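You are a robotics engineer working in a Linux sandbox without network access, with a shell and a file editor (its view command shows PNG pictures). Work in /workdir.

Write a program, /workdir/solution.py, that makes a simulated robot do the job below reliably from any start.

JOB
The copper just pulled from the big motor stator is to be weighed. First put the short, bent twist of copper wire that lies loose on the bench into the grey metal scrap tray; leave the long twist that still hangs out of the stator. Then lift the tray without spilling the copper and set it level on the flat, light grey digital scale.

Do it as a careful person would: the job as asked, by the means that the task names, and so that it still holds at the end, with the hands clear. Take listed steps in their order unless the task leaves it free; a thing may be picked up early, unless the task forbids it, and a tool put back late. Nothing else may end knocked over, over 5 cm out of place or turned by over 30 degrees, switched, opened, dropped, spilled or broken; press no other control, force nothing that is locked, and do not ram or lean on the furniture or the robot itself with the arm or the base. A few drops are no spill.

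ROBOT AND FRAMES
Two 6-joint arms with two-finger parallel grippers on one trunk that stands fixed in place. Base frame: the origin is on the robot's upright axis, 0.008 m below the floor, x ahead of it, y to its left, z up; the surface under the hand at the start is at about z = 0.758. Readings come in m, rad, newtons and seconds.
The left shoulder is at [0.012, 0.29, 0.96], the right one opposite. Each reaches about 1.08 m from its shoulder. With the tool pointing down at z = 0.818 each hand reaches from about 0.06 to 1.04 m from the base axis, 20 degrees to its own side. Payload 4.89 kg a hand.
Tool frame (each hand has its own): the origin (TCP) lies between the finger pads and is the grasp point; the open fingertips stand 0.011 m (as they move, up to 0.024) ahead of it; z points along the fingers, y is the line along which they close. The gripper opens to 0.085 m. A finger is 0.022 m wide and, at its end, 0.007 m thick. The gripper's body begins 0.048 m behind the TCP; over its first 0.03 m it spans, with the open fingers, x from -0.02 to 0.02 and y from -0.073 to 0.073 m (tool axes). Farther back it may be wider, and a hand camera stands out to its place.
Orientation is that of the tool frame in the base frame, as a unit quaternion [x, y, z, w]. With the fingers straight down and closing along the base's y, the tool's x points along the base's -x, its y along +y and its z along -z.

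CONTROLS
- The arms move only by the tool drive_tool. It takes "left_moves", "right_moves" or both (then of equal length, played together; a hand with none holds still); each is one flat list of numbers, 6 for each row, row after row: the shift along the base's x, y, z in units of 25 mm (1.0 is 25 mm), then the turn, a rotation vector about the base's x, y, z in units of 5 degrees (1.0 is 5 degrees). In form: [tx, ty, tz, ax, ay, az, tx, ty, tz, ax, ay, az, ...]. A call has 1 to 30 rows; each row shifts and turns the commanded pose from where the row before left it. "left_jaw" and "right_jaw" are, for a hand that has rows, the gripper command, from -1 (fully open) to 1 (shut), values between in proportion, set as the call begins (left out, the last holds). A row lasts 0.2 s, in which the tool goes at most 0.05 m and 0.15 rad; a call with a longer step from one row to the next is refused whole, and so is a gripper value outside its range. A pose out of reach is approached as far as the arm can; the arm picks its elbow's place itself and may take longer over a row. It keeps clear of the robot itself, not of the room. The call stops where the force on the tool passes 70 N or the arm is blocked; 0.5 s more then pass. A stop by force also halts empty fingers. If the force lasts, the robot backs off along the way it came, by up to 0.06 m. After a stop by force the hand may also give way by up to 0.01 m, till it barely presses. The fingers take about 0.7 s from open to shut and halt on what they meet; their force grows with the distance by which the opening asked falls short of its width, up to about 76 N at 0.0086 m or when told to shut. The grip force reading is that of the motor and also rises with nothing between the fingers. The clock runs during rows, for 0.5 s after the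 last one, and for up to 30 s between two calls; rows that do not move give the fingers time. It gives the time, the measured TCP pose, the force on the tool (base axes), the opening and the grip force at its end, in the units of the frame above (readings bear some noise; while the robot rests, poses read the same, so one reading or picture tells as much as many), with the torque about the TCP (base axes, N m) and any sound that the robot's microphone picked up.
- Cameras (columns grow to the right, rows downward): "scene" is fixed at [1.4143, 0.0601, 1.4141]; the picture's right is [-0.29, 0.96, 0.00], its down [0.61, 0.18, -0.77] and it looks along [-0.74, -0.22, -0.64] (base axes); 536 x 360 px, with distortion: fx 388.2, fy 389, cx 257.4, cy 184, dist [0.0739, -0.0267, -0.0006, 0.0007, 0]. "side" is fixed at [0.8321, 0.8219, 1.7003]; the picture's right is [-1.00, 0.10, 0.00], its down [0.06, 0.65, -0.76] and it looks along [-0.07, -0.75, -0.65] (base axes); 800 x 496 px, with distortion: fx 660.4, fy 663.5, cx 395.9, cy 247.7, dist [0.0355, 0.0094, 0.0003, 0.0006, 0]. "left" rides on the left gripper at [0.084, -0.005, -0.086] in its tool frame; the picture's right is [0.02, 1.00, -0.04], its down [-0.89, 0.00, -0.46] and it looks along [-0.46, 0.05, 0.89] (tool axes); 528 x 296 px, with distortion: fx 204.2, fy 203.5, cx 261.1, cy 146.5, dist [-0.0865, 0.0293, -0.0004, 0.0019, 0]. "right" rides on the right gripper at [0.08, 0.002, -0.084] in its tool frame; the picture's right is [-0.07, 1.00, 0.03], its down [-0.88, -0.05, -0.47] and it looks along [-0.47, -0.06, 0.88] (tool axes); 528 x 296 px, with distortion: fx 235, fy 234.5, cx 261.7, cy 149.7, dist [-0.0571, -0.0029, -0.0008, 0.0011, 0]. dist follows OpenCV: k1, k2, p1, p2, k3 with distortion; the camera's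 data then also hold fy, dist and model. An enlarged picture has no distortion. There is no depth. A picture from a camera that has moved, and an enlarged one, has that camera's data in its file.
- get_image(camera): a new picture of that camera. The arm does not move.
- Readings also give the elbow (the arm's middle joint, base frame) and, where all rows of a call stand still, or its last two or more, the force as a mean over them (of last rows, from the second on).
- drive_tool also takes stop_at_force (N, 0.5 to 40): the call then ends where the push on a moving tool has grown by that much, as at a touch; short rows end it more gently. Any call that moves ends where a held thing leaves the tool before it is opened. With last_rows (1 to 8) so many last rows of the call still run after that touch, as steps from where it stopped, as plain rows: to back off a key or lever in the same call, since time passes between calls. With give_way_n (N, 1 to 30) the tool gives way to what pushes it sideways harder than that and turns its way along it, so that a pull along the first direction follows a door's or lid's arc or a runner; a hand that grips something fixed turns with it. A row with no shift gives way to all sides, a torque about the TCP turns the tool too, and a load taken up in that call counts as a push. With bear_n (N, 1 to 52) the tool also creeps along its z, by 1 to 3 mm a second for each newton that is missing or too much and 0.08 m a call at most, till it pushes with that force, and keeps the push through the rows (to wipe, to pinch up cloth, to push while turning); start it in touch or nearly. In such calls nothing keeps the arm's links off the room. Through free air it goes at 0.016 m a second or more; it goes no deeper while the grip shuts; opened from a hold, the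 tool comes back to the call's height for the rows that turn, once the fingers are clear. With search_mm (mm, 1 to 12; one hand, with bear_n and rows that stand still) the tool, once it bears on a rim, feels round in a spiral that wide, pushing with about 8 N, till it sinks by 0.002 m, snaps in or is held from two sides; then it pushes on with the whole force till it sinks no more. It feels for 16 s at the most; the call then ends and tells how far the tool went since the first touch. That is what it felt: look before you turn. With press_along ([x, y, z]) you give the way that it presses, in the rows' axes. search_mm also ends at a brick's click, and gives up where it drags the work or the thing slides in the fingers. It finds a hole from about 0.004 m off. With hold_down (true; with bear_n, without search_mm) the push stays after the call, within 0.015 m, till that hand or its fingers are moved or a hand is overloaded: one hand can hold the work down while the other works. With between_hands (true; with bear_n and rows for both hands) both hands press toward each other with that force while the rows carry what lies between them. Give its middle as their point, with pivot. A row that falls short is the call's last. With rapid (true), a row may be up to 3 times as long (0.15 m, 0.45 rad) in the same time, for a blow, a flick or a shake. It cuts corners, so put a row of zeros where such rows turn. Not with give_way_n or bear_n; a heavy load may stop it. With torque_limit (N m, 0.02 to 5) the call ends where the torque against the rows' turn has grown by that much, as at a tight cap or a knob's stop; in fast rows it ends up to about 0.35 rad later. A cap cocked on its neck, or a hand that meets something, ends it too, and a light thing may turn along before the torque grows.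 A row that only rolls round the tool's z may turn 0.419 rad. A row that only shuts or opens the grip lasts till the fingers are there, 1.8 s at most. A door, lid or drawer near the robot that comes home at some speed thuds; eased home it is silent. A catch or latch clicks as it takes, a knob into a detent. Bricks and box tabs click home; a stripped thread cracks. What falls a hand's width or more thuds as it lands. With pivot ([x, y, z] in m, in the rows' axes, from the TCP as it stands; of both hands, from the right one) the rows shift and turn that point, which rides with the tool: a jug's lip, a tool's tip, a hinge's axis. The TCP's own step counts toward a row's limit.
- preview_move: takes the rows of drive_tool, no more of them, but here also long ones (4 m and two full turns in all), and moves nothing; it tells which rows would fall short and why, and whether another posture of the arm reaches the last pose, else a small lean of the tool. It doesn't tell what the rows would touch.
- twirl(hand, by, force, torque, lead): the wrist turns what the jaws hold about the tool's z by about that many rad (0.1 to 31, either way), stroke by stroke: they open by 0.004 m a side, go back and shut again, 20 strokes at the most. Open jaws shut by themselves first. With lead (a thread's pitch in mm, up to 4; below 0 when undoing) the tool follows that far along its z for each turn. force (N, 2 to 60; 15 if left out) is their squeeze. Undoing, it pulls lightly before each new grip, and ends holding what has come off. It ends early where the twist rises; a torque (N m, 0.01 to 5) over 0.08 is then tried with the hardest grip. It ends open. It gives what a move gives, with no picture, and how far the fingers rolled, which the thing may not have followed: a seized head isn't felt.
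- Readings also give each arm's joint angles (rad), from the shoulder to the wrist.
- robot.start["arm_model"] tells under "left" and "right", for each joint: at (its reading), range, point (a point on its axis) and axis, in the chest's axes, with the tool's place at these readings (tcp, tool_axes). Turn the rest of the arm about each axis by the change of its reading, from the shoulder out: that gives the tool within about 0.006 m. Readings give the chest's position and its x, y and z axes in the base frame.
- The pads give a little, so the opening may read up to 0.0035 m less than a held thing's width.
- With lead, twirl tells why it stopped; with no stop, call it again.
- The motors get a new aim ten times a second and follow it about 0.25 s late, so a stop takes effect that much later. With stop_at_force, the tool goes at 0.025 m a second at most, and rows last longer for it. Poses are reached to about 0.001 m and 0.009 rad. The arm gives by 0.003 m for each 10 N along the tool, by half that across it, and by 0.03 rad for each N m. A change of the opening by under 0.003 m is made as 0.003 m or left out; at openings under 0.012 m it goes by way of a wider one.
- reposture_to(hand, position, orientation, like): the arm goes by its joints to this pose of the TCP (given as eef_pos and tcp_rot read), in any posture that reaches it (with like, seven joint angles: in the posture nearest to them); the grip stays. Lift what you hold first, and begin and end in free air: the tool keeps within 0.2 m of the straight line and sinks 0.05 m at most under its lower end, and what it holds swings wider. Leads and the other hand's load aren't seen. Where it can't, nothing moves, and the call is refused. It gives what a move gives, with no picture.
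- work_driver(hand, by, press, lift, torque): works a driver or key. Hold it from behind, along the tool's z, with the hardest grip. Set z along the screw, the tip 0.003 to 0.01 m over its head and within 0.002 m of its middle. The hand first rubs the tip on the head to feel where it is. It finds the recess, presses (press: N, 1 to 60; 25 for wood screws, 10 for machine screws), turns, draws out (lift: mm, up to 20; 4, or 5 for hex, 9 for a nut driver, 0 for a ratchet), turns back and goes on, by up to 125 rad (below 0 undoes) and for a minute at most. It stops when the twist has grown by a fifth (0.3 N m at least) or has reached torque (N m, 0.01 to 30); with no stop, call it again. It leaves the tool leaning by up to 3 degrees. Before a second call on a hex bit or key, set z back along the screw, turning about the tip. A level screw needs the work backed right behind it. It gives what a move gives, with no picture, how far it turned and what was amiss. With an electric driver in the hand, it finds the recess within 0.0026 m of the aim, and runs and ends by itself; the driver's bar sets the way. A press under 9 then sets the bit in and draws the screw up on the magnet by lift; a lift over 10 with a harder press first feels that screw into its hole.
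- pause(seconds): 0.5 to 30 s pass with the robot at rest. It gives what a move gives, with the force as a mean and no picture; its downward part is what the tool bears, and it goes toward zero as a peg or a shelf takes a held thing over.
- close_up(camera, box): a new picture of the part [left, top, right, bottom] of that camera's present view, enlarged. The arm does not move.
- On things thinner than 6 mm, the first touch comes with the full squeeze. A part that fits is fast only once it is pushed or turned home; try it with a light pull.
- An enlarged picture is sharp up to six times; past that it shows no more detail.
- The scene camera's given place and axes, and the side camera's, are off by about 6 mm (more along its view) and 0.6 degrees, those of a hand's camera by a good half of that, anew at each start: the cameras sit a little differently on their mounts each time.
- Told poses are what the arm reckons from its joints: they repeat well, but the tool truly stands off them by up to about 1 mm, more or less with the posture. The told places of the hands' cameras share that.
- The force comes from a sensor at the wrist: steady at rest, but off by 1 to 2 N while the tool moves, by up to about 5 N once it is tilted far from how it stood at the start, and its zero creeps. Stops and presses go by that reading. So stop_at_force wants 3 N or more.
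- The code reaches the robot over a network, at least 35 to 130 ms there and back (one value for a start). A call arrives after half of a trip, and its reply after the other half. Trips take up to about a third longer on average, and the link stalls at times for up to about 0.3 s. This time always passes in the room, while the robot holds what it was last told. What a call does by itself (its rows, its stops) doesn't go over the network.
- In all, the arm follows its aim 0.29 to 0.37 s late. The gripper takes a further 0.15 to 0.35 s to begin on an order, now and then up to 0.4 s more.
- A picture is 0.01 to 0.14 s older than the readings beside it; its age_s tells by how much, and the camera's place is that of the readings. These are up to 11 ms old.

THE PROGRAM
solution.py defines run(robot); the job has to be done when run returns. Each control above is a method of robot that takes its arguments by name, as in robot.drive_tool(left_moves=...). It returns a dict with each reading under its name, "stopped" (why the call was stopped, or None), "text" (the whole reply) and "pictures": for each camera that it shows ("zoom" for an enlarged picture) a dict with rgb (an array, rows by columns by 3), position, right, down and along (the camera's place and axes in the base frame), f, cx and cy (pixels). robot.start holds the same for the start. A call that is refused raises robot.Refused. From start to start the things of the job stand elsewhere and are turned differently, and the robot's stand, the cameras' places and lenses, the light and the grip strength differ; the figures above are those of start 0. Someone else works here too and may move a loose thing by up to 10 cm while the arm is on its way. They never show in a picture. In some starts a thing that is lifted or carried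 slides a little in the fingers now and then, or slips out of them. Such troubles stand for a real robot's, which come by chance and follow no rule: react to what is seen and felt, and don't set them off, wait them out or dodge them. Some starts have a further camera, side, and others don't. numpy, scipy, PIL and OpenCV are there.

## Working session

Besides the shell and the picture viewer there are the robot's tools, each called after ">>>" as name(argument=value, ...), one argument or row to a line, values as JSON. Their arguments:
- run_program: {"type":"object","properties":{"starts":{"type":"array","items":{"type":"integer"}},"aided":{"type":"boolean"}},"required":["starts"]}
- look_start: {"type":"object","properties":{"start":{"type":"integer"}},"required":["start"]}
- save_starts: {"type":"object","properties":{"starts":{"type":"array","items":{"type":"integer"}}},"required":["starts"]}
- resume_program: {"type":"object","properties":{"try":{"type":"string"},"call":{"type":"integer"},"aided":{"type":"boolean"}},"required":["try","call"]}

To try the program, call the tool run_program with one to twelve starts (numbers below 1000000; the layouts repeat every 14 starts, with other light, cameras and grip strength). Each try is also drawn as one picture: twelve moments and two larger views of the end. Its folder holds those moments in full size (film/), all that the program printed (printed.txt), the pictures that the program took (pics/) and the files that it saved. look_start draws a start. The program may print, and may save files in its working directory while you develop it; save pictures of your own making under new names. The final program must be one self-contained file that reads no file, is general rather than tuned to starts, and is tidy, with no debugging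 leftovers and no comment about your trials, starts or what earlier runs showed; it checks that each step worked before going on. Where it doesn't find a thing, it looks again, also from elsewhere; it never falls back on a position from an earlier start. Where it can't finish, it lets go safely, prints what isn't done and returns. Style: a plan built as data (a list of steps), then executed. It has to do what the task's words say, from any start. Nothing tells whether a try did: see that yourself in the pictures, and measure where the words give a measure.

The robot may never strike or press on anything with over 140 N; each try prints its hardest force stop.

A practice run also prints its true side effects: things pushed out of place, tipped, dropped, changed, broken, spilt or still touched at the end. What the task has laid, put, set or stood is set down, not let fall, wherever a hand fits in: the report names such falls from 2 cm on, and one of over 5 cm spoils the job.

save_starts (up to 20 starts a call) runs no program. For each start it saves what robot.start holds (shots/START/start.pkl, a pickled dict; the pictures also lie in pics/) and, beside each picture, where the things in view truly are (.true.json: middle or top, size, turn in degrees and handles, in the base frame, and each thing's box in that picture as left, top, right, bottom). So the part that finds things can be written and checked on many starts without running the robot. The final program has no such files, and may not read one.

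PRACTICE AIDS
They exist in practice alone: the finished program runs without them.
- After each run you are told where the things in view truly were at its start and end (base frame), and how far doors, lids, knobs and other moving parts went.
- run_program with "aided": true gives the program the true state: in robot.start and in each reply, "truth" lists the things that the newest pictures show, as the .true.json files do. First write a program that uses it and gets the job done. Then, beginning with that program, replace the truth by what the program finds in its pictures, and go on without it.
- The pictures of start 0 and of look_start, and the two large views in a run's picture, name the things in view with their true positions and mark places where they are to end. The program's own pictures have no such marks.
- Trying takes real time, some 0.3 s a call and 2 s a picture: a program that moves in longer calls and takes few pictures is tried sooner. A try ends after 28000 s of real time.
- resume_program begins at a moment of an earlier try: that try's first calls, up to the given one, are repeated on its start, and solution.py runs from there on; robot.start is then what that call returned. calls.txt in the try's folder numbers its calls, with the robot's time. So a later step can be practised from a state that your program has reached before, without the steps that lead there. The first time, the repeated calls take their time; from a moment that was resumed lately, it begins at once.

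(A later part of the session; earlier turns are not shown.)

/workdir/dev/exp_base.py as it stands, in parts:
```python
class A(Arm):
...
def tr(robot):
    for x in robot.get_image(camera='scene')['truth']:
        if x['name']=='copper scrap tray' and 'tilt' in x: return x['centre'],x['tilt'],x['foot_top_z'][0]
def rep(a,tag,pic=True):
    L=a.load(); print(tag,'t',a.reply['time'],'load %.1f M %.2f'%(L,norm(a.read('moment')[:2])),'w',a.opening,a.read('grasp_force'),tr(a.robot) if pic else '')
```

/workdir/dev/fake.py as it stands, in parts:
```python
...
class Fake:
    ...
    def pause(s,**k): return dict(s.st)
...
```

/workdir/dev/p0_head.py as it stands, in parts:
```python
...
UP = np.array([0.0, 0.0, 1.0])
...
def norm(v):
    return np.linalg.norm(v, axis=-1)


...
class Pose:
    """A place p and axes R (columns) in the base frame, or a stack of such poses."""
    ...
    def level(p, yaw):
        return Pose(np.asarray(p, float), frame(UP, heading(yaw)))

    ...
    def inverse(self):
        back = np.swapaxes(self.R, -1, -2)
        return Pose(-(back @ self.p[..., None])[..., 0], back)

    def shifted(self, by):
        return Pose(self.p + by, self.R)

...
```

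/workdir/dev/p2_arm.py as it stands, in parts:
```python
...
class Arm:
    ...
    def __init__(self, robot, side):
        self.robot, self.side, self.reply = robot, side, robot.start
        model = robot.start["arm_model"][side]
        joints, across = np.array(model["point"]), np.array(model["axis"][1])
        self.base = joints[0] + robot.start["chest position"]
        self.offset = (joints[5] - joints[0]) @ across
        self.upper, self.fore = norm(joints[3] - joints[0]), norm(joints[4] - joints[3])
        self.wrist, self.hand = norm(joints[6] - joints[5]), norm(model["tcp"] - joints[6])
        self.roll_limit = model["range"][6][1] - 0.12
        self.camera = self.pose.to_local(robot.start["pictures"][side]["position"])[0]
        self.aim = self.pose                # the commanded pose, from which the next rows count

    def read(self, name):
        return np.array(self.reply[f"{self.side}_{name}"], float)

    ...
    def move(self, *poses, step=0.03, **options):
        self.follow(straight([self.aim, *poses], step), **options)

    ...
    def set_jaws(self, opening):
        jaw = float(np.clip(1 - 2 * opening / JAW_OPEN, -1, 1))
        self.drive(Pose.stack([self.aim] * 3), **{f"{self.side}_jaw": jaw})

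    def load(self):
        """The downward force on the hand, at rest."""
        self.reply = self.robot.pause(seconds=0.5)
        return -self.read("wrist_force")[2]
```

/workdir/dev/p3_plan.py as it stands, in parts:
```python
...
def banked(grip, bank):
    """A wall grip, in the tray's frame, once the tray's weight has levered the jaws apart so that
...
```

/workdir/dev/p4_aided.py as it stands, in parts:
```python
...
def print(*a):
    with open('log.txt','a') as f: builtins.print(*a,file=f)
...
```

```bash
cd /workdir && cat dev/p3_plan.py
```

```text
# ---------------------------------------------------------------- choosing poses and ways

TWIST_OPENING, WALL_OPENING = 0.042, 0.036
HOVER, WALL_HOVER = 0.07, 0.08          # the last look is taken this far back from a grip
PRY = 0.043                             # how far the tray levers the jaws open for each rad of sag
CARRY = 0.042                           # the carried tray's underside above the bench
BUTTON_GAP = 0.012


def stator_gap(arm, poses, opening, stator):
    """The least room between the arm and the stator at each of these poses."""
    if stator is None:
        return np.ones(poses.p.shape[:-1])
    centres, radii = arm.balls(poses, opening)
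    return (stator_distance(stator, centres) - radii).min(-1)


def wall_gap(poses, opening, tray):
    """The least room between the hand and the tray's walls at each of these poses."""
    balls = hand_balls(opening)
    return (wall_distance(tray, poses.to_base(balls[:, :3])) - balls[:, 3]).min(-1)


def safe_swing(arm, goal, stator):
    """A way through free air to the goal, or None."""
    ends = stator_gap(arm, Pose.stack([arm.aim, goal]), arm.opening, stator).min()
    for inward, upward in ((0, 0), (0.04, 0), (0.08, 0.02), (0.15, 0.04), (0.25, 0.08)):
        way = arm.swing(goal, inward, upward)
        gap = stator_gap(arm, way, arm.opening, stator).min()
        if arm.reaches(way, -0.008).all() and gap > min(0.04, ends - 0.004) and arm.allows(way):
            return way
    return None


def viewpoints(arm, target, distance, towards, lowest, stator):
    """Hand poses, best first, whose camera sees the target past the fingers from about there."""
    tilt, around, roll, far = (grid.ravel() for grid in np.meshgrid(
        np.radians([2, 12, 22, 32, 42, 52, 62]), np.radians(np.arange(0, 360, 20)),
        np.radians(np.arange(0, 360, 30)), [1, 1.2, 1.5]))
    outward = heading(around) * np.sin(tilt)[:, None] + UP * np.cos(tilt)[:, None]
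    axes = frame(-outward, heading(roll)) @ turn([0, np.radians(19), 0])
    poses = Pose(target + outward * (distance * far)[:, None] - axes @ arm.camera, axes)
    cost = (np.arccos(np.clip(outward @ unit(towards), -1, 1)) + 0.8 * far
            + 0.1 * np.abs(arm.roll(poses) - arm.roll(arm.aim)) + 0.1 * np.abs(arm.roll(poses)))
    usable = np.flatnonzero(arm.reaches(poses, 0.01) & (poses.p[:, 2] > lowest))
    usable = usable[stator_gap(arm, poses[usable], JAW_OPEN, stator) > 0.05]
    return [poses[i] for i in usable[np.argsort(cost[usable])[:40:4]]]


def twist_grips(arm, twist, tray, stator):
    """(cost, pose) of the ways to pinch the twist with the fingertips down on what it lies on."""
    line = twist.at(TWIST_LINE)
    shift, flip, lean, bank = (grid.ravel() for grid in np.meshgrid(
        np.arange(-6, 6), [-1, 1], np.radians(np.arange(-36, 37, 4)), np.radians([-8, 0, 8])))
    index = TWIST_WAIST + shift
    along = unit((line[index + 2] - line[index - 2]) * (1, 1, 0)) * flip[:, None]
    axes = frame(along * np.tan(lean)[:, None] + np.cross(UP, along) * np.tan(bank)[:, None] - UP,
                 along)
    lowest = np.abs(axes[:, 2]) @ (0.011, TWIST_OPENING / 2 + 0.007, fingertip(TWIST_OPENING))
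    poses = Pose(line[index], axes).backed(((lowest - TWIST_RADIUS) / -axes[:, 2, 2])[:, None])
    room = stator_gap(arm, poses, TWIST_OPENING, stator)
    walls = np.min([wall_gap(poses.backed(by), TWIST_OPENING, tray) for by in (0, 0.02, 0.04)], 0)
    cost = (0.06 * shift ** 2 + 4 * lean ** 2 + 5 * np.abs(bank) + 0.1 * np.abs(arm.roll(poses))
            + 80 * np.maximum(0.018 - room, 0) + 120 * np.maximum(0.01 - walls, 0))
    usable = (arm.reaches(poses, 0.005) & arm.reaches(poses.backed(HOVER), 0.005)
              & (room > 0.006) & (walls > 0.001))
    return [(cost[i], poses[i]) for i in np.flatnonzero(usable)]


def twist_lift(arm, held, height, tray, stator):
    """Poses that draw the held twist out from under the stator and raise the hand to height."""
    start = arm.aim.shifted(0.015 * UP)
    options = []
    for angle, length in itertools.product(np.radians(np.arange(-90, 91, 15)),
                                           np.arange(0, 0.17, 0.02)):
        out = start.shifted(length * heading(stator.pose.yaw + angle) + 0.015 * UP)
        top = out.shifted((height - out.p[2]) * UP)
        way = straight([start, out, top], 0.01)
        points = way.to_base(held)
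        gaps = [stator_distance(stator, points).min(-1) - TWIST_RADIUS - 0.01,
                wall_distance(tray, points).min(-1) - TWIST_RADIUS,
                stator_gap(arm, way, arm.opening, stator), wall_gap(way, arm.opening, tray)]
        squeeze = np.maximum(0.025 - np.array(gaps), 0) ** 2
        cost = 1000 * (squeeze.max(1) + squeeze[:, -1]).sum() + length + 0.02 * abs(angle)
        options.append((cost + 10 * (not arm.reaches(way).all()), [start, out, top]))
    return min(options, key=lambda option: option[0])[1]


def twist_berth(arm, held, tray, stator):
    """The way at this height to where the held twist hangs over the middle of the tray."""
    half = (TRAY_SIZE * tray.growth)[:2] / 2
    middle = Pose.level(arm.aim.to_base(held).mean(0), 0.0)
    x, y, yaw = (grid.ravel() for grid in np.meshgrid(
        np.arange(-0.1, 0.101, 0.01), np.arange(-0.06, 0.061, 0.01),
        np.radians(np.arange(-90, 91, 15))))
    places = tray.pose.to_base(np.c_[x, y, 0 * x]) * (1, 1, 0) + middle.p * UP
    over = Pose.level(places, yaw) @ (middle.inverse() @ arm.aim)
    down = over.shifted((tray.pose.p[2] + TWIST_RADIUS - middle.p[2]) * UP)
    inside = -box_distance(tray.pose.to_local(over.to_base(held))[..., :2], half).max(-1)
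    usable = np.flatnonzero(arm.reaches(over, 0.005) & arm.reaches(down, 0.005) & (inside > 0.022)
                            & (wall_gap(down, TWIST_OPENING, tray) > 0.008))
    near_wall = np.sign(tray.pose.to_local(arm.base)[0, 1])
    cost = np.hypot(x, y - 0.03 * near_wall) + 0.02 * np.abs(yaw) + np.maximum(0.045 - inside, 0)
    for i in usable[np.argsort(cost[usable])[:60]]:
        for aside in (0, 0.04, 0.08):
            via = straight([arm.aim, over[i]], norm(over.p[i] - arm.aim.p) / 1.9 + 1e-6, np.pi)[0]
            way = straight([arm.aim, via.shifted(aside * stator.pose.R[:, 0]), over[i]], 0.025)
            if (stator_distance(stator, way.to_base(held)).min() > TWIST_RADIUS + 0.012
                    and stator_gap(arm, way, arm.opening, stator).min() > 0.012
                    and arm.reaches(way).all()):
                return way
    return None


def tray_room(poses, tray, stator):
    """The least room between the tray at these poses and the stator or the robot's plate."""
    rim = poses.to_base(rim_of(TRAY_SIZE * tray.growth))
    return np.minimum(stator_distance(stator, rim), box_distance(rim[..., :2], PLATE_HALF)).min(-1)


def tray_berths(tray, scale, stator, clutter):
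    """(cost, pose) of places on the pan where the tray keeps off the tare button and all else."""
    half = (TRAY_SIZE * tray.growth)[:2] / 2 + 0.002
    steps = np.arange(-0.054, 0.055, 0.003)
    offsets = np.array([(x, y, 0) for x in steps for y in steps[::2]])
    places = scale.at(PAN_MIDDLE + offsets)
    berths = []
    for yaw in np.radians(np.arange(0, 180, 5)):
        poses = Pose.level(places, np.full(len(places), yaw))
        gap = box_distance(poses.to_local(scale.at(BUTTON_MIDDLE))[:, 0, :2], half)
        clear = gap > BUTTON_RADIUS + BUTTON_GAP
        if not clear.any():
            continue
        poses = poses[clear]
        room = tray_room(poses.shifted(0.025 * UP), tray, stator)
        if len(clutter):
            room = np.minimum(room, box_distance(poses.to_local(clutter)[..., :2], half).min(-1))
        cost = norm(offsets[clear]) + 1.5 * np.maximum(0.022 - room, 0)
        best = np.argmin(cost)
        if room[best] > 0.008:
            berths += [(cost[best], Pose.level(poses.p[best], yaw + flip)) for flip in (0, np.pi)]
    return berths


def tray_routes(start, end, tray, stator):
    """Ways for the tray from start to end, the roomiest first. Its middle stays near the straight
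    line, and so over the bench."""
    share, knots = np.linspace(0, 1, 25), (0, 0.25, 0.67, 1)
    shapes = np.array(list(itertools.product(
        np.arange(-0.06, 0.061, 0.02), np.arange(-0.04, 0.041, 0.02),
        (0.1, 0.33, 0.6, 0.85), (0.45, 0.67, 0.85, 1.0))))
    bow = np.array([np.interp(share, knots, (0, *shape[:2], 0)) for shape in shapes])
    turned = np.array([np.interp(share, knots, (0, *shape[2:], 1)) for shape in shapes])
    aside = np.cross(UP, unit(end.p - start.p))
    routes = Pose.level(start.p + share[:, None] * (end.p - start.p) + bow[..., None] * aside,
                        start.yaw + wrap(end.yaw - start.yaw) * turned)
    room = tray_room(routes, tray, stator)
    cost = (100 * np.sum(np.maximum(0.04 - room, 0) ** 2, 1)
            + np.abs(shapes - (0, 0, 0.3, 0.7)) @ (1, 1, 0.03, 0.03))
    usable = np.flatnonzero(room.min(1) > min(0.012, room[0, [0, -1]].min() - 0.002))
    return routes[usable[np.argsort(cost[usable])[:40]]]


def wall_grips(tray, balance):
    """Costs and poses, in the tray's frame, of grips on its long walls near the balance point,
    with the inner fingertip down on its floor."""
    size = TRAY_SIZE * tray.growth
    wall, flip, shift, lean = (grid.ravel() for grid in np.meshgrid(
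        [-1, 1], [-1, 1], np.arange(-0.03, 0.031, 0.01), np.radians(np.arange(-30, 31, 6))))
    along = np.outer(flip, (1.0, 0, 0))
    tips = np.c_[balance + shift, wall * size[1] / 2, TRAY_FLOOR + 0.011 * np.abs(np.sin(lean))]
    poses = Pose(tips, frame(along * np.tan(lean)[:, None] - UP, along)).backed(fingertip(0))
    usable = wall_gap(tray.pose @ poses, WALL_OPENING, tray) > 0.007
    return (0.8 * np.abs(shift) + 0.1 * lean ** 2)[usable], poses[usable]


def banked(grip, bank):
    """A wall grip, in the tray's frame, once the tray's weight has levered the jaws apart so that
    the hand leans outward by this angle. The outer fingertip stays at the wall's foot."""
    wall = np.sign(grip.p[..., 1:2])
    tip = grip.backed(-fingertip(0)).p
    lean = turn(-wall * bank * np.array([1.0, 0, 0]))
    return Pose(tip, lean) @ grip.shifted(-tip - wall * np.array([0, PRY * bank / 2, 0]))


def tray_carries(arms, tray, balance, berths, height, stator):
    """Yields (arm, grip in the tray's frame, route of the tray), the best first."""
    costs, grips = wall_grips(tray, balance)
    start = Pose.level(np.r_[tray.pose.p[:2], height], tray.pose.yaw)

    def holds(arm, grip):
        return [banked(grip, max(arm.bank + spread, 0)) for spread in (-0.12, 0.1)]

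    def clear(arm, poses):
        return stator_gap(arm, poses, WALL_OPENING, stator) > 0.02

    options = []
    for arm in arms:
        taken = tray.pose @ grips
        usable = np.flatnonzero(arm.reaches(taken, 0.003) & clear(arm, taken)
                                & arm.reaches(taken.backed(WALL_HOVER), 0.003))
        for number, (cost, berth) in enumerate(berths if len(usable) else []):
            cost += 0.015 * abs(wrap(berth.yaw - start.yaw))
            fits = np.all([arm.reaches(berth @ hold) for hold in holds(arm, grips[usable])], 0)
            options += [(cost + costs[i] + 0.03 * norm(taken.p[i] - arm.base), arm, i, number)
                        for i in usable[fits]]
    routes = {}
    for _, arm, i, number in sorted(options, key=lambda option: option[0])[:1500]:
        if number not in routes:
            berth = berths[number][1]
            end = berth.shifted((height - berth.p[2]) * UP)
            routes[number] = tray_routes(start, end, tray, stator)
        ways = [routes[number] @ hold for hold in holds(arm, grips[i])]
        fits = np.all([arm.reaches(way).all(1) & (np.abs(np.diff(arm.roll(way))) < 1).all(1)
                       for way in ways], 0)
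        for k in np.flatnonzero(fits)[:5]:
            if all(clear(arm, way[k]).all() for way in ways):
                yield arm, grips[i], routes[number][k]
                break
```

```bash
cd /workdir && cat dev/p4_aided.py; cat dev/common.py
```

```text
import pickle,builtins
def print(*a):
    with open('log.txt','a') as f: builtins.print(*a,file=f)
def _allows(self,way):
    count=len(way.p);picks=np.unique(np.linspace(0,count-1,min(count,MAX_ROWS)).round().astype(int))
    t=self.robot.preview_move(**self.rows(way[picks]))['text']
    if 'fall short' in t: print('PREVIEW',way.p[-1],t[:260])
    return 'fall short' not in t
Arm.allows=_allows
class Job:
    def __init__(s,robot):
        s.robot=robot; s.arms=[Arm(robot,x) for x in('left','right')]; s.T={}; s.note(robot.start); s.data=[]; s.stator=None; s.n=0
    def note(s,rep):
        for x in rep.get('truth',[]):
            n=x['name']+('#top' if 'top' in x else '')
            if n in s.T and 'centre' in x and 'burnt' not in n and 'bolt' not in n and 'ring' not in n and norm(np.array(x['centre'])-s.T[n]['centre'])>0.004: print('   MOVED',n,s.T[n]['centre'],s.T[n].get('yaw'),'->',x['centre'],x.get('yaw'),x.get('tilt'))
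            s.T[n]=x
    def snap(s,cam,tag):
        h,w=s.robot.start['pictures'][cam]['rgb'].shape[:2]
        r=s.robot.close_up(camera=cam,box=[0,0,w,h]); print('snap',tag,cam,max(a.reply['time'] for a in s.arms)); s.note(r)
        s.data.append(dict(tag=tag,cam=cam,pic=r['pictures']['zoom'],T=dict(s.T),balls=[a.balls(a.pose,a.opening) for a in s.arms],hand={a.side:(a.pose.p,a.pose.R,a.opening) for a in s.arms}))
    def things(s):
        t=s.T['copper scrap tray'];z=s.bench
        s.tray=Thing(Pose.level(np.r_[t['centre'][:2],t['centre'][2]-0.0275],np.radians(t['yaw'])),np.ones(3),1)
        t=s.T['scrap scale pan#top'];y=np.radians(t['yaw']-90)
        s.scale=Thing(Pose.level(np.r_[t['top'][:2],z]+0.018*heading(y),y),np.ones(3),1)
        t=s.T['pulled copper coil'];c=np.r_[t['centre'][:2],z];best=None
        for a in np.radians(np.arange(0,360,1.)):
            for m in(1,-1):
                th=Thing(Pose.level(c,a),np.array([1,m,1.]),1);e=norm(th.at(TWIST_LINE)[None,:,:2]-np.array(t['corners'])[:,None,:2]).min(1).sum()
                if best is None or e<best[0]:best=(e,th)
        s.twist=best[1]
    def look(s,arm,target,dist,towards,lowest,tag):
        for pose in viewpoints(arm,target,dist,towards,lowest,s.stator):
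            way=safe_swing(arm,pose,s.stator)
            if way is not None:
                arm.follow(way,**{arm.side+'_jaw':-1}); s.snap(arm.side,tag); return
        print('NO VIEW',tag)
    def use(s,arm):
        for o in s.arms:
            if o is not arm:
                g=Pose(np.array([0.42,o.base[1]*0.85,HIGH]),frame(-UP,np.array([-1.,0,0])))
                if norm(o.pose.p-g.p)>0.02:o.follow(safe_swing(o,g,s.stator))
    def go(s):
        fixed=[c for c in('scene','side') if c in s.robot.start['pictures']]
        for a in s.arms:a.move(a.aim.shifted((HIGH-a.aim.p[2])*UP),step=0.045)
        for a in s.arms:
            a.set_jaws(0); f=a.read('grasp_force'); a.bank=np.radians(np.clip((38-f)*1.7,0,35)); print('strength',f); a.set_jaws(JAW_OPEN)
        for c in fixed+['left','right']:s.snap(c,'first')
        s.bench=s.T['copper scrap tray']['foot_top_z'][0]; s.things()
        mid=(s.tray.pose.p+s.scale.pose.p)/2
        arm=min(s.arms,key=lambda a:norm(a.base-mid)); s.use(arm)
        s.look(arm,mid,0.6,UP,HIGH-0.01,'over')
        s.look(arm,s.scale.pose.p*0.7+0.3*mid,0.6,UP,HIGH-0.01,'over2')
        s.stator=Thing(s.tray.pose@Pose.level([0.3196,0.2097,0],np.radians(-61)),np.ones(3),1)
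        n=s.stator.pose.R[:,0]
        s.look(arm,s.stator.pose.p+UP*0.12,0.45,n+UP*0.9,s.bench+0.25,'stator')
        s.look(arm,s.tray.pose.p,0.45,UP,s.bench+0.25,'tray')
        s.look(arm,s.twist.pose.p,0.3,UP+0.3*n,s.bench+0.15,'twist')
        for k in range(3):
            s.things(); was=s.twist.pose.p
            cost,g=min(twist_grips(arm,s.twist,s.tray,s.stator),key=lambda o:o[0]); print('grip',arm.side,cost,g.p,np.degrees(np.pi-g.tilt),stator_gap(arm,g,0.042,s.stator))
            arm.follow(safe_swing(arm,g.backed(HOVER),s.stator)); arm.set_jaws(TWIST_OPENING); s.snap(arm.side,'hover'); s.things()
            if norm(was-s.twist.pose.p)<0.004:break
        arm.settle(g.backed(0.025)); print('touch',arm.feel(g.backed(-0.012),4),arm.pose.p-g.p)
        arm.move(arm.pose.shifted(0.0025*UP)); arm.set_jaws(0.0135); print('w',arm.opening,arm.read('grasp_force'))
        held=arm.pose.to_local(s.twist.at(TWIST_LINE))
        arm.move(*twist_lift(arm,held,s.bench+0.125,s.tray,s.stator),step=0.015); s.snap(arm.side,'held');print(s.T['pulled copper coil'],arm.opening); s.things()
        arm.follow(twist_berth(arm,held,s.tray,s.stator)); s.snap(arm.side,'held2');print(s.T['pulled copper coil'],arm.opening)
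        d=arm.aim.shifted((g.p[2]+TRAY_FLOOR-arm.aim.p[2])*UP)
        arm.move(d.shifted(0.03*UP),step=0.015); print('touch',arm.feel(d.shifted(-0.01*UP),4),arm.pose.p-d.p)
        arm.set_jaws(TWIST_OPENING); arm.move(arm.aim.backed(0.03),arm.aim.backed(0.05).shifted(0.08*UP))
        s.look(arm,s.scale.pose.p,0.36,UP,s.bench+0.25,'scale')
        s.look(arm,s.tray.pose.p,0.45,UP,s.bench+0.25,'tray2')
        for k in range(3):
            s.things();was=s.tray.pose.p
            berths=tray_berths(s.tray,s.scale,s.stator,[])
            arm,grip,route=next(tray_carries(s.arms,s.tray,TWIST_SHARE*s.tray.pose.to_local(s.twist.pose.p)[0,0],berths,s.bench+CARRY,s.stator))
            print('carry',arm.side,grip.p,np.degrees(np.pi-grip.tilt),'off',s.scale.pose.to_local(route.p[-1])-PAN_MIDDLE,np.degrees(wrap(route.yaw[-1]-route.yaw[0])),tray_room(route,s.tray,s.stator).round(3)[::4])
            s.use(arm); g=s.tray.pose@grip
            arm.follow(safe_swing(arm,g.backed(WALL_HOVER),s.stator)); arm.set_jaws(WALL_OPENING); s.snap(arm.side,'wall'); s.things()
            if norm(was-s.tray.pose.p)<0.004:break
        print('allows',arm.allows(Pose.stack([g,route@banked(grip,arm.bank)])))
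        arm.settle(g.backed(0.06)); print('touch',arm.feel(g.backed(0.008),6,0.005)); arm.set_jaws(0.018)
        print('floor',arm.feel(g.backed(-0.008),4,0.001),arm.pose.p-g.p); arm.move(arm.pose.shifted(0.001*UP))
        f0=arm.load(); arm.set_jaws(0); w0=arm.opening; s.snap(arm.side,'closed'); print('closed',w0,arm.read('grasp_force'))
        grip=grip.shifted((arm.aim.p[2]-g.p[2])*UP); low=s.tray.pose.shifted(0.008*UP); b=0
        arm.move(low@grip,step=0.004)
        for k in range(14):
            arm.move(low@banked(grip,b+0.035)); nb=max(arm.opening-w0,0)/PRY; print('bank',np.degrees(nb),arm.read('grasp_force'))
            done=nb<b+0.02; b=nb
            if done or b>0.7:break
        way=route@banked(grip,b+0.02)
        arm.move(way[0],step=0.006); print('load',arm.load()-f0,arm.opening,arm.read('grasp_force'),arm.read('moment')); s.snap(arm.side,'lifted')
        arm.move(*way[1:14],step=0.025);s.snap(arm.side,'mid')
        for c in fixed:s.snap(c,'mid')
        arm.move(*way[14:],step=0.025);print('load',arm.load()-f0,arm.opening,arm.read('moment'));s.snap(arm.side,'end')
        for c in fixed:s.snap(c,'end')
        print('touch',arm.feel(arm.aim.shifted(-0.04*UP),8,0.0015),arm.load()-f0,arm.pose.p[2]-g.p[2])
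        arm.set_jaws(arm.opening+0.018); arm.move(arm.aim.shifted(WALL_HOVER*UP)); s.things()
        s.look(arm,s.scale.pose.p,0.45,UP,s.bench+0.25,'final')
        for c in fixed:s.snap(c,'final')
        print(s.T['copper scrap tray'])
def run(robot):
    np.set_printoptions(precision=4,suppress=True)
    j=Job(robot)
    try:j.go()
    except Setback as e:
        print('SETBACK',e,[(a.opening,a.read('grasp_force')) for a in j.arms])
        for c in('scene','left','right'):j.snap(c,'setback')
    finally:pickle.dump(j.data,open('data.pkl','wb'))
import pickle,json,glob,numpy as np,cv2
def load(s):
    st=pickle.load(open(f'/workdir/shots/{s}/start.pkl','rb'))
    T={}
    for f in glob.glob(f'/workdir/shots/{s}/pics/*.true.json'):
        for t in json.load(open(f))['things']:
            n=t['name']+('#top' if 'top' in t else '')
            T[n]=t
    return st,T
def sheet(ims,cols,fn,scale=1):
    h=max(i.shape[0] for i in ims);w=max(i.shape[1] for i in ims)
    rows=(len(ims)+cols-1)//cols
    S=np.zeros((rows*h,cols*w,3),np.uint8)
    for k,i in enumerate(ims):
        if i.ndim==2:i=np.dstack([i]*3)
        S[k//cols*h:k//cols*h+i.shape[0],k%cols*w:k%cols*w+i.shape[1]]=i
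    if scale!=1:S=cv2.resize(S,None,fx=scale,fy=scale,interpolation=cv2.INTER_AREA)
    cv2.imwrite(fn,S[...,::-1])
from lib0 import proj
def rect(c,z,x0,x1,y0,y1,res):
    xs=np.arange(x0,x1,res);ys=np.arange(y1,y0,-res);X,Y=np.meshgrid(xs,ys)
    q=proj(c,np.dstack([X,Y,np.full_like(X,z)])).astype(np.float32)
    return cv2.remap(c['rgb'],q[...,0],q[...,1],cv2.INTER_CUBIC)
def grid(im,x0,x1,y0,y1,res,step):
    for x in np.arange(np.ceil(x0/step)*step,x1,step):
        for y in np.arange(np.ceil(y0/step)*step,y1,step):
            cv2.circle(im,(int(round((x-x0)/res)),int(round((y1-y)/res))),1,(255,255,0),-1)
            cv2.putText(im,'%.2f'%y,(0,int((y1-y)/res)+4),0,0.35,(0,255,0))
        cv2.putText(im,'%.2f'%x,(int((x-x0)/res)-12,10),0,0.35,(0,255,0))
    return im
def loadpic(fn):
    c=json.load(open(fn[:-4]+'.json'));c={k:(np.array(v) if isinstance(v,list) else v) for k,v in c.items()};c['rgb']=np.ascontiguousarray(cv2.imread(fn)[...,::-1]);return c
```

```bash
cd /workdir && for s in 4 6 9 13 5; do echo "=== $s"; grep -v "^snap\|^PREVIEW\|^{" runs/010_start$s/log.txt | cut -c1-220; grep -c PREVIEW runs/010_start$s/log.txt; done
```

```text
=== 4
strength 25.3
strength 27.6
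grip right 0.5577082638187734 [ 0.9013 -0.1804  0.7691] 15.999999999999996 0.016272403568812335
touch True [-0.0001  0.0004  0.0004]
w 0.0172 19.2
   MOVED pulled copper coil [0.913, -0.199, 0.753] None -> [0.794, -0.176, 0.849] None None
   MOVED pulled copper coil [0.794, -0.176, 0.849] None -> [0.92, 0.066, 0.849] None None
touch True [-0.0013 -0.0004  0.0023]
   MOVED pulled copper coil [0.92, 0.066, 0.849] None -> [0.921, 0.066, 0.756] None None
carry left [ 0.0062 -0.125   0.027 ] 0.0 off [[-0.027 -0.018  0.024]] -59.99999999999993 [0.015 0.062 0.081 0.055 0.017 0.053 0.105]
allows True
touch False
floor True [-0.0007 -0.0006  0.0015]
closed 0.0029 30.5
bank 0.39973799660290044 30.1
load 12.3 0.0064 34.0 [ 0.96  1.1  -0.03]
   MOVED pulled copper coil [0.921, 0.066, 0.756] None -> [0.921, 0.067, 0.791] None None
   MOVED copper scrap tray [0.969, 0.076, 0.772] -130.0 -> [0.969, 0.077, 0.804] -130.0 5
   MOVED pulled copper coil [0.921, 0.067, 0.791] None -> [0.721, -0.049, 0.783] None None
   MOVED copper scrap tray [0.969, 0.077, 0.804] -130.0 -> [0.771, -0.056, 0.795] -149.0 8
   MOVED steel bar [0.811, -0.254, 0.75] -52.0 -> [0.765, -0.306, 0.75] -35.0 108
   MOVED scrap scale [0.635, -0.279, 0.754] -46.0 -> [0.595, -0.309, 0.754] -51.0 0
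load 12.3 0.0092 [ 1.42 -0.21  0.  ]
   MOVED pulled copper coil [0.72, -0.049, 0.783] None -> [0.623, -0.194, 0.782] None None
   MOVED copper scrap tray [0.77, -0.057, 0.794] -149.0 -> [0.656, -0.233, 0.793] 170.0 9
   MOVED steel bar [0.765, -0.306, 0.75] -35.0 -> [0.731, -0.376, 0.75] -10.0 108
   MOVED flat screwdriver [0.664, -0.421, 0.757] 24.0 -> [0.668, -0.433, 0.759] 17.0 0
   MOVED half drawn copper coil [0.89, -0.393, 0.78] None -> [0.893, -0.399, 0.781] None None
   MOVED scrap scale [0.593, -0.31, 0.754] -51.0 -> [0.43, -0.431, 0.754] -32.0 0
touch True 9.5 0.019899999999999918
NO VIEW final
   MOVED pulled copper coil [0.623, -0.194, 0.782] None -> [0.625, -0.195, 0.756] None None
   MOVED copper scrap tray [0.656, -0.233, 0.793] 170.0 -> [0.658, -0.232, 0.772] 169.0 0
   MOVED steel bar [0.731, -0.376, 0.75] -10.0 -> [0.728, -0.379, 0.75] -11.0 108
140
=== 6
strength 16.9
strength 17.0
NO VIEW over
NO VIEW over2
NO VIEW tray
grip left 0.5705385243903232 [0.882  0.3697 0.7684] 19.99999999999998 0.023399960896749936
touch True [ 0.0006 -0.0007  0.0005]
w 0.0175 10.2
   MOVED pulled copper coil [0.904, 0.363, 0.753] None -> [0.793, 0.317, 0.834] None None
   MOVED steel bar [0.861, 0.256, 0.749] -13.0 -> [0.853, 0.231, 0.749] -1.0 0
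   MOVED pulled copper coil [0.793, 0.317, 0.834] None -> [0.739, 0.63, 0.833] None None
touch True [ 0.0006 -0.0009  0.0355]
   MOVED pulled copper coil [0.739, 0.63, 0.833] None -> [0.739, 0.618, 0.756] None None
NO VIEW tray2
carry left [-0.0009 -0.125   0.027 ] 0.0 off [[-0.027 -0.018  0.024]] -54.0 [0.016 0.051 0.055 0.044 0.03  0.062 0.11 ]
allows True
touch False
floor True [ 0.0005 -0.0001 -0.0002]
closed 0.0031 16.9
bank 0.5329839954705335 17.6
load -2.2 0.0031 17.3 [0.09 0.04 0.  ]
   MOVED pulled copper coil [0.74, 0.618, 0.756] None -> [0.679, 0.42, 0.756] None None
   MOVED copper scrap tray [0.773, 0.611, 0.772] -91.0 -> [0.711, 0.41, 0.772] -99.0 0
   MOVED scrap scale [0.721, 0.128, 0.753] -2.0 -> [0.72, 0.12, 0.753] -6.0 0
   MOVED steel bar [0.853, 0.231, 0.749] -1.0 -> [0.853, 0.202, 0.749] -13.0 0
   MOVED scrap scale tare button [0.773, 0.041, 0.763] None -> [0.766, 0.029, 0.763] None None
load -0.10000000000000009 0.0164 [0.17 0.05 0.45]
   MOVED pulled copper coil [0.679, 0.42, 0.756] None -> [0.717, 0.244, 0.756] None None
   MOVED copper scrap tray [0.711, 0.41, 0.772] -99.0 -> [0.747, 0.226, 0.772] -114.0 0
   MOVED scrap scale [0.72, 0.12, 0.753] -6.0 -> [0.677, -0.051, 0.753] -24.0 0
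   MOVED steel bar [0.853, 0.202, 0.749] -13.0 -> [0.827, -0.003, 0.749] -23.0 0
   MOVED flat screwdriver [0.854, 0.034, 0.756] 63.0 -> [0.851, 0.013, 0.758] 61.0 10
   MOVED scrap scale tare button [0.766, 0.029, 0.763] None -> [0.692, -0.152, 0.763] None None
touch True -0.10000000000000009 0.041099999999999914
158
=== 9
strength 23.3
strength 32.1
grip left 0.44691038490515383 [0.8229 0.476  0.7821] 15.999999999999996 0.017532446375656305
touch True [-0.0002  0.0002  0.0007]
w 0.0167 24.0
   MOVED pulled copper coil [0.844, 0.47, 0.767] None -> [0.742, 0.405, 0.863] None None
   MOVED pulled copper coil [0.742, 0.405, 0.863] None -> [0.671, 0.71, 0.863] None None
touch True [-0.0006  0.0003  0.0026]
   MOVED pulled copper coil [0.671, 0.71, 0.863] None -> [0.671, 0.71, 0.77] None None
carry left [-0.0002 -0.125   0.027 ] 0.0 off [[-0.027 -0.018  0.024]] -48.000000000000014 [0.016 0.047 0.039 0.036 0.04  0.064 0.107]
allows True
touch False
floor True [ 0.0004  0.     -0.0001]
closed 0.0027 35.9
bank 0.6662299943381667 35.9
load 12.5 0.0076 38.1 [-0.03  1.46 -0.02]
   MOVED pulled copper coil [0.672, 0.71, 0.77] None -> [0.67, 0.709, 0.801] None None
   MOVED copper scrap tray [0.699, 0.71, 0.786] -87.0 -> [0.699, 0.71, 0.814] -87.0 5
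   MOVED pulled copper coil [0.67, 0.709, 0.801] None -> [0.621, 0.491, 0.799] None None
   MOVED copper scrap tray [0.699, 0.71, 0.814] -87.0 -> [0.649, 0.482, 0.812] -108.0 6
   MOVED scrap scale [0.678, 0.226, 0.767] 8.0 -> [0.671, 0.175, 0.767] -5.0 0
load 12.6 0.0092 [0.91 1.09 0.  ]
   MOVED pulled copper coil [0.62, 0.489, 0.799] None -> [0.632, 0.289, 0.797] None None
   MOVED copper scrap tray [0.648, 0.48, 0.812] -109.0 -> [0.653, 0.27, 0.809] -135.0 7
   MOVED steel bar [0.807, 0.36, 0.763] -9.0 -> [0.805, 0.347, 0.763] -9.0 144
touch True 8.6 0.006999999999999895
   MOVED pulled copper coil [0.632, 0.289, 0.797] None -> [0.635, 0.287, 0.774] None None
   MOVED copper scrap tray [0.653, 0.27, 0.809] -135.0 -> [0.653, 0.269, 0.791] -135.0 4
62
=== 13
strength 17.8
strength 26.2
grip left 0.561325380638776 [0.8308 0.4629 0.7654] 19.99999999999998 0.02379014530154548
touch True [ 0.0002 -0.      0.0001]
w 0.017 16.7
   MOVED pulled copper coil [0.853, 0.457, 0.749] None -> [0.744, 0.407, 0.831] None None
   MOVED steel bar [0.813, 0.348, 0.746] -11.0 -> [0.811, 0.335, 0.746] -11.0 144
   MOVED pulled copper coil [0.744, 0.407, 0.831] None -> [0.681, 0.714, 0.831] None None
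touch True [ 0.0018 -0.0007  0.0354]
   MOVED pulled copper coil [0.681, 0.714, 0.831] None -> [0.688, 0.697, 0.752] None None
carry left [ 0.0006 -0.125   0.027 ] 0.0 off [[-0.024 -0.024  0.024]] -61.00000000000002 [0.015 0.064 0.084 0.059 0.019 0.056 0.111]
allows True
touch False
floor True [ 0.0006 -0.0003  0.0003]
closed 0.0028 29.8
bank 0.3997379966028999 29.8
load 12.100000000000001 0.0077 33.0 [-0.05  1.39 -0.01]
   MOVED pulled copper coil [0.689, 0.697, 0.752] None -> [0.686, 0.696, 0.782] None None
   MOVED copper scrap tray [0.714, 0.701, 0.768] -89.0 -> [0.713, 0.7, 0.795] -89.0 7
   MOVED pulled copper coil [0.686, 0.696, 0.782] None -> [0.621, 0.486, 0.783] None None
   MOVED copper scrap tray [0.713, 0.7, 0.795] -89.0 -> [0.649, 0.483, 0.796] -104.0 7
   MOVED steel bar [0.811, 0.335, 0.746] -11.0 -> [0.81, 0.33, 0.746] -9.0 180
   MOVED scrap scale [0.69, 0.222, 0.75] -9.0 -> [0.685, 0.185, 0.75] -13.0 0
load 12.5 0.0099 [1.19 0.63 0.02]
   MOVED pulled copper coil [0.621, 0.484, 0.782] None -> [0.652, 0.288, 0.777] None None
   MOVED copper scrap tray [0.648, 0.481, 0.795] -105.0 -> [0.671, 0.268, 0.789] -150.0 9
   MOVED steel bar [0.81, 0.33, 0.746] -9.0 -> [0.809, 0.323, 0.746] -9.0 108
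   MOVED scrap scale [0.684, 0.181, 0.75] -13.0 -> [0.609, -0.035, 0.747] -4.0 4
touch True 8.200000000000001 0.012399999999999967
   MOVED pulled copper coil [0.652, 0.287, 0.778] None -> [0.653, 0.285, 0.757] None None
   MOVED copper scrap tray [0.671, 0.267, 0.79] -150.0 -> [0.671, 0.267, 0.775] -150.0 4
   MOVED scrap scale tare button [0.731, 0.128, 0.76] None -> [0.658, -0.127, 0.76] None None
83
=== 5
strength 49.3
strength 48.5
NO VIEW over
grip right 0.5917900308561304 [ 0.8837 -0.3674  0.7721] 15.999999999999996 0.02218920322224492
touch True [ 0.0002 -0.0001  0.001 ]
w 0.0173 23.7
   MOVED pulled copper coil [0.896, -0.39, 0.757] None -> [0.782, -0.346, 0.854] None None
   MOVED pulled copper coil [0.782, -0.346, 0.854] None -> [0.987, -0.109, 0.854] None None
touch True [ 0.0007 -0.0001  0.0028]
   MOVED pulled copper coil [0.987, -0.109, 0.854] None -> [0.988, -0.109, 0.76] None None
carry right [-0.0002 -0.125   0.027 ] 0.0 off [[-0.03  -0.012  0.024]] -58.99999999999999 [0.016 0.064 0.066 0.045 0.021 0.057 0.11 ]
90
```

```bash
cd /workdir && cat runs/010_start*/log.txt | grep -A1 PREVIEW | sed 's/[0-9.]\+/N/g' | cut -d']' -f2- | cut -c1-200 | sort | uniq -c | sort -rn | head -12; grep PREVIEW runs/010_start5/log.txt | tail -6
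```

```text
    181  right hand would fall short: row N, N (row N: joint N at its end (N is at the shoulder); short by N m and N rad; no clear posture reaches the last pose from here; it does with the tool turned by [N, 
    156  right hand would fall short: row N (row N: joint N at its end (N is at the shoulder); short by N m and N rad; no clear posture reaches the last pose from here; it does with the tool turned by [N, -N,
    145  right hand would fall short: row N, N, N (row N: joint N at its end (N is at the shoulder); short by N m and N rad; no clear posture reaches the last pose from here; it does with the tool turned by [
     83  left hand would fall short: row N, N (row N: joint N at its end (N is at the shoulder); short by N m and N rad; no clear posture reaches the last pose from here; it does with the tool turned by [N, -
     73  right hand would fall short: row N, N, N, N (row N: joint N at its end (N is at the shoulder); short by N m and N rad; no clear posture reaches the last pose from here; it does with the tool turned b
     58  right hand would fall short: row N, N, N, N (row N: joint N at its end (N is at the shoulder); short by N m and N rad; no clear posture reaches the last pose from here)
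     54  left hand would fall short: row N (row N: joint N at its end (N is at the shoulder); short by N m and N rad; no clear posture reaches the last pose from here; it does with the tool turned by [N, -N, 
     36  left hand would fall short: row N, N, N (row N: joint N at its end (N is at the shoulder); short by N m and N rad; no clear posture reaches the last pose from here; it does with the tool turned by [N
     34 --
     34  right hand would fall short: row N, N, N (row N: joint N at its end (N is at the shoulder); short by N m and N rad; no clear posture reaches the last pose from here)
     30  left hand would fall short: row N, N, N, N (row N: joint N at its end (N is at the shoulder); short by N m and N rad; no clear posture reaches the last pose from here; it does with the tool turned by
     29  left hand would fall short: row N, N, N, N (row N: joint N at its end (N is at the shoulder); short by N m and N rad; no clear posture reaches the last pose from here)
PREVIEW [ 0.9304 -0.1789  1.0871] right hand would fall short: row 29, 30 (row 29: joint 3 at its end (1 is at the shoulder); short by 0.01 m and 0.0 rad; no clear posture reaches the last pose from here; it does with the tool turned by [0.367, -0.367, -0.035] rad about the base axes)
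PREVIEW [ 0.9255 -0.0337  0.8555] right hand would fall short: row 15, 17, 19, 21, 22 (row 15: joint 3 at its end (1 is at the shoulder); short by 0.013 m and 0.105 rad; no clear posture reaches the last pose from here; it does with the tool turned by [0.332, -0.401, 0.0] rad about the base ax
PREVIEW [ 0.9255 -0.0337  0.8555] right hand would fall short: row 21, 22 (row 21: joint 3 at its end (1 is at the shoulder); short by 0.015 m and 0.105 rad; no clear posture reaches the last pose from here; it does with the tool turned by [0.332, -0.401, 0.0] rad about the base axes)
PREVIEW [ 0.9255 -0.0337  0.8555] right hand would fall short: row 22 (row 22: joint 3 at its end (1 is at the shoulder); short by 0.034 m and 0.087 rad; no clear posture reaches the last pose from here; it does with the tool turned by [0.332, -0.401, 0.0] rad about the base axes)
PREVIEW [ 0.9255 -0.0337  0.8555] right hand would fall short: row 24 (row 24: joint 3 at its end (1 is at the shoulder); short by 0.033 m and 0.052 rad; no clear posture reaches the last pose from here; it does with the tool turned by [0.332, -0.401, 0.0] rad about the base axes)
PREVIEW [ 0.9255 -0.0337  0.8555] right hand would fall short: row 30 (row 30: joint 3 at its end (1 is at the shoulder); short by 0.033 m and 0.035 rad; no clear posture reaches the last pose from here; it does with the tool turned by [0.332, -0.401, 0.0] rad about the base axes)
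```

```bash
cd /workdir && for s in 1 2 7 8 12 24 25; do echo "=== $s"; grep "^strength\|^closed\|^bank\|^load\|^w \|NO VIEW" runs/010_start$s/log.txt | cut -c1-100 | tr '\n' ';'; echo; done; ls runs/010_start6 runs/010_start6/film; python3 -c "
import pickle,numpy as np
np.set_printoptions(precision=4,suppress=True)
for s in (0,5):
    st=pickle.load(open(f'shots/{s}/start.pkl','rb'))
    m=st['arm_model']['right']
    for k in m: print(k,np.array(m[k]).tolist())
    print(st['chest position'])
"
```

```text
=== 1
strength 48.8;strength 75.4;NO VIEW over;w 0.0168 34.1;closed 0.0027 90.0;bank 0.0 90.3;load 12.3 0.0032 90.5 [1.01 0.85 0.01];load 11.7 0.0032 [ 1.3  -0.54  0.02];
=== 2
strength 49.9;strength 54.8;NO VIEW over;w 0.0173 27.5;closed 0.0032 64.3;bank 0.0 64.7;load 12.100000000000001 0.0032 64.3 [ 1.07  0.98 -0.01];load 12.0 0.0032 [ 1.29 -0.25 -0.01];
=== 7
strength 41.0;strength 30.9;w 0.0172 25.3;closed 0.0028 48.0;bank 0.5329839954705335 47.9;load 11.5 0.0032 48.0 [ 0.9   1.01 -0.01];load 11.5 0.0032 [ 1.34 -0.25 -0.01];
=== 8
strength 52.1;strength 55.2;NO VIEW over;w 0.0168 27.2;closed 0.0032 64.8;bank 0.0 64.0;load 11.8 0.0032 65.5 [ 0.99  1.01 -0.02];load 11.700000000000001 0.0032 [ 1.33 -0.09 -0.03];
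=== 12
strength 51.0;strength 57.2;NO VIEW over;NO VIEW over2;w 0.0169 27.7;closed 0.0029 68.3;bank 0.0 68.8;load 11.9 0.0032 68.8 [0.9  1.23 0.  ];load 11.600000000000001 0.0032 [ 1.37  0.07 -0.01];
=== 24
strength 52.5;strength 54.8;w 0.0168 25.7;closed 0.0028 63.6;bank 0.5329839954705335 62.9;load 12.4 0.0032 63.5 [-0.95  1.03  0.01];load 11.5 0.0032 [0.68 1.26 0.01];
=== 25
strength 23.7;strength 31.1;NO VIEW over;NO VIEW over2;w 0.0172 15.7;closed 0.0026 36.7;bank 0.9327219920734333 36.8;load 12.4 0.005 38.9 [ 0.81  1.07 -0.01];load 12.4 0.0053 [ 1.36 -0.2   0.02];
runs/010_start6:
calls.txt
data.pkl
film
film.png
log.txt
pics
printed.txt
solution.py

runs/010_start6/film:
00_0s.png
01_12s.png
02_22s.png
03_27s.png
04_44s.png
05_57s.png
06_71s.png
07_88s.png
08_100s.png
09_106s.png
10_119s.png
11_128s.png
at [-0.23475, 0.2166, 0.0, 1.46625, 1.68302, 1.57132, -0.2351]
range [[-2.96706, 2.96706], [-1.65806, 1.95477], [0.0, 0.0], [0.03491, 2.86234], [-1.15192, 4.76475], [-2.96706, 2.96706], [-3.05433, 3.05433]]
point [[0.06, -0.42, 0.0], [0.0921, -0.2858, 0.0], [0.0921, -0.2858, 0.0], [0.1505, -0.4344, 0.4151], [0.5293, -0.5251, 0.3712], [0.5589, -0.4016, 0.3712], [0.6561, -0.4249, 0.2713]]
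axis [[0.0, 0.0, 1.0], [0.2327, 0.9726, 0.0], [0.0, 0.0, 0.0], [0.2327, 0.9726, 0.0], [-0.2327, -0.9726, 0.0], [-0.9726, 0.2327, -0.0001], [0.0, -0.0005, -1.0]]
slides [False, False, False, False, False, False, False]
tcp [0.6561, -0.425, 0.1292]
tool_axes [[-1.0, -0.0003, 0.0], [-0.0003, 1.0, -0.0005], [0.0, -0.0005, -1.0]]
[-0.0001, -0.0001, 0.9599]
at [-0.4194, -0.13142, 0.0, 1.95896, 1.82719, 1.57167, -0.41993]
range [[-2.96706, 2.96706], [-1.65806, 1.95477], [0.0, 0.0], [0.03491, 2.86234], [-1.15192, 4.76475], [-2.96706, 2.96706], [-3.05433, 3.05433]]
point [[0.06, -0.42, 0.0], [0.1162, -0.294, 0.0], [0.1162, -0.294, 0.0], [0.012, -0.3909, 0.4213], [0.3583, -0.5453, 0.3218], [0.41, -0.4293, 0.3218], [0.5012, -0.4701, 0.2217]]
axis [[0.0, 0.0, 1.0], [0.4073, 0.9133, 0.0], [0.0, 0.0, 0.0], [0.4073, 0.9133, 0.0], [-0.4073, -0.9133, 0.0], [-0.9133, 0.4073, 0.0004], [-0.0007, -0.0006, -1.0]]
slides [False, False, False, False, False, False, False]
tcp [0.5011, -0.4702, 0.0797]
tool_axes [[-1.0, -0.0004, 0.0007], [-0.0004, 1.0, -0.0006], [-0.0007, -0.0006, -1.0]]
[0.0001, -0.0002, 0.96]
```

```bash
cd /workdir && cat runs/010_start6/calls.txt | grep -v preview | cut -c1-150 | tail -32; cat dev/exp_base.py
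```

```text
198 90.2 s drive_tool
199 90.3 s close_up
201 91.4 s drive_tool
202 94.4 s drive_tool
203 96.1 s drive_tool
204 99.3 s drive_tool
205 100.2 s drive_tool
206 101.4 s pause
207 103.3 s drive_tool
208 103.4 s close_up
209 104.8 s drive_tool
210 105.7 s drive_tool
211 107.7 s drive_tool
212 108.8 s pause
213 108.9 s close_up
214 112.2 s drive_tool
215 112.4 s close_up
216 112.5 s close_up
217 112.7 s close_up
218 115.6 s drive_tool
219 116.8 s pause
220 116.9 s close_up
221 117.0 s close_up
222 117.2 s close_up
223 118.9 s drive_tool
224 120.0 s pause
225 121.8 s drive_tool
226 123.1 s drive_tool
228 127.7 s drive_tool
229 127.8 s close_up
230 127.9 s close_up
231 128.1 s close_up
class A(Arm):
    def __init__(s,robot,side): s.robot,s.side,s.reply=robot,side,robot.start; s.aim=s.pose
def tr(robot):
    for x in robot.get_image(camera='scene')['truth']:
        if x['name']=='copper scrap tray' and 'tilt' in x: return x['centre'],x['tilt'],x['foot_top_z'][0]
def rep(a,tag,pic=True):
    L=a.load(); print(tag,'t',a.reply['time'],'load %.1f M %.2f'%(L,norm(a.read('moment')[:2])),'w',a.opening,a.read('grasp_force'),tr(a.robot) if pic else '')
```

```bash
cd /workdir && python3 - <<'E'
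import re
s=open('dev/p2_arm.py').read()
s=s.replace('''        self.wrist, self.hand = norm(joints[6] - joints[5]), norm(model["tcp"] - joints[6])
''','''        self.hand = (model["tcp"] - joints[5]) @ model["axis"][6]
        self.wrist = abs((model["tcp"] - joints[5]) @ model["axis"][5])
''')
open('dev/p2_arm.py','w').write(s)
E
cat dev/fake.py; cat > dev/e1.py <<'E'
def run(robot):
    np.set_printoptions(precision=4,suppress=True)
    a=A(robot,'left')
    c,t,z=tr(robot)
    tray=Pose.level(np.r_[c[:2],z],np.radians(-91))
    rep(a,'open')
    a.set_jaws(0); rep(a,'shut'); robot.pause(seconds=2); rep(a,'shut2',False)
    grip=tray.inverse()@a.aim; print(grip.p)
    for h in (0.003,0.006):
        low=tray.shifted(h*UP)
        a.move(low@grip,step=0.002); rep(a,'lift %.3f'%h)
    for b in range(4,45,4):
        a.move(low@banked(grip,np.radians(b)),step=0.002); rep(a,'bank %d'%b)
E
cat dev/p0_head.py dev/p2_arm.py dev/p3_plan.py dev/exp_base.py dev/e1.py > solution.py
```

```text
# kinematic stand-in for quick planning checks
import sys,time; sys.path.insert(0,'/workdir')
from common import load
import numpy as np, solution as S
from scipy.spatial.transform import Rotation as Ro
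class Fake:
    def __init__(s,n):
        s.start,T=load(n); s.start['truth']=list(T.values()); s.st=dict(s.start)
    def preview_move(s,**k): return {'text':''}
    def pause(s,**k): return dict(s.st)
    def close_up(s,**k): return {'pictures':{'zoom':None}}
    def drive_tool(s,**k):
        for h in('left','right'):
            for r in np.reshape(k.get(h+'_moves',[]),(-1,6)):
                assert np.linalg.norm(r[:3])*.025<=.05 and np.linalg.norm(r[3:])*np.radians(5)<=.15
                s.st[h+'_eef_pos']=s.st[h+'_eef_pos']+r[:3]*.025; s.st[h+'_tcp_rot']=(Ro.from_rotvec(r[3:]*np.radians(5))*Ro.from_quat(s.st[h+'_tcp_rot'])).as_quat(); s.st['time']+=.2
        return dict(s.st)
for n in range(14):
    t=time.time();print('==',n);S.run(Fake(n));print('cpu',round(time.time()-t,1))
```

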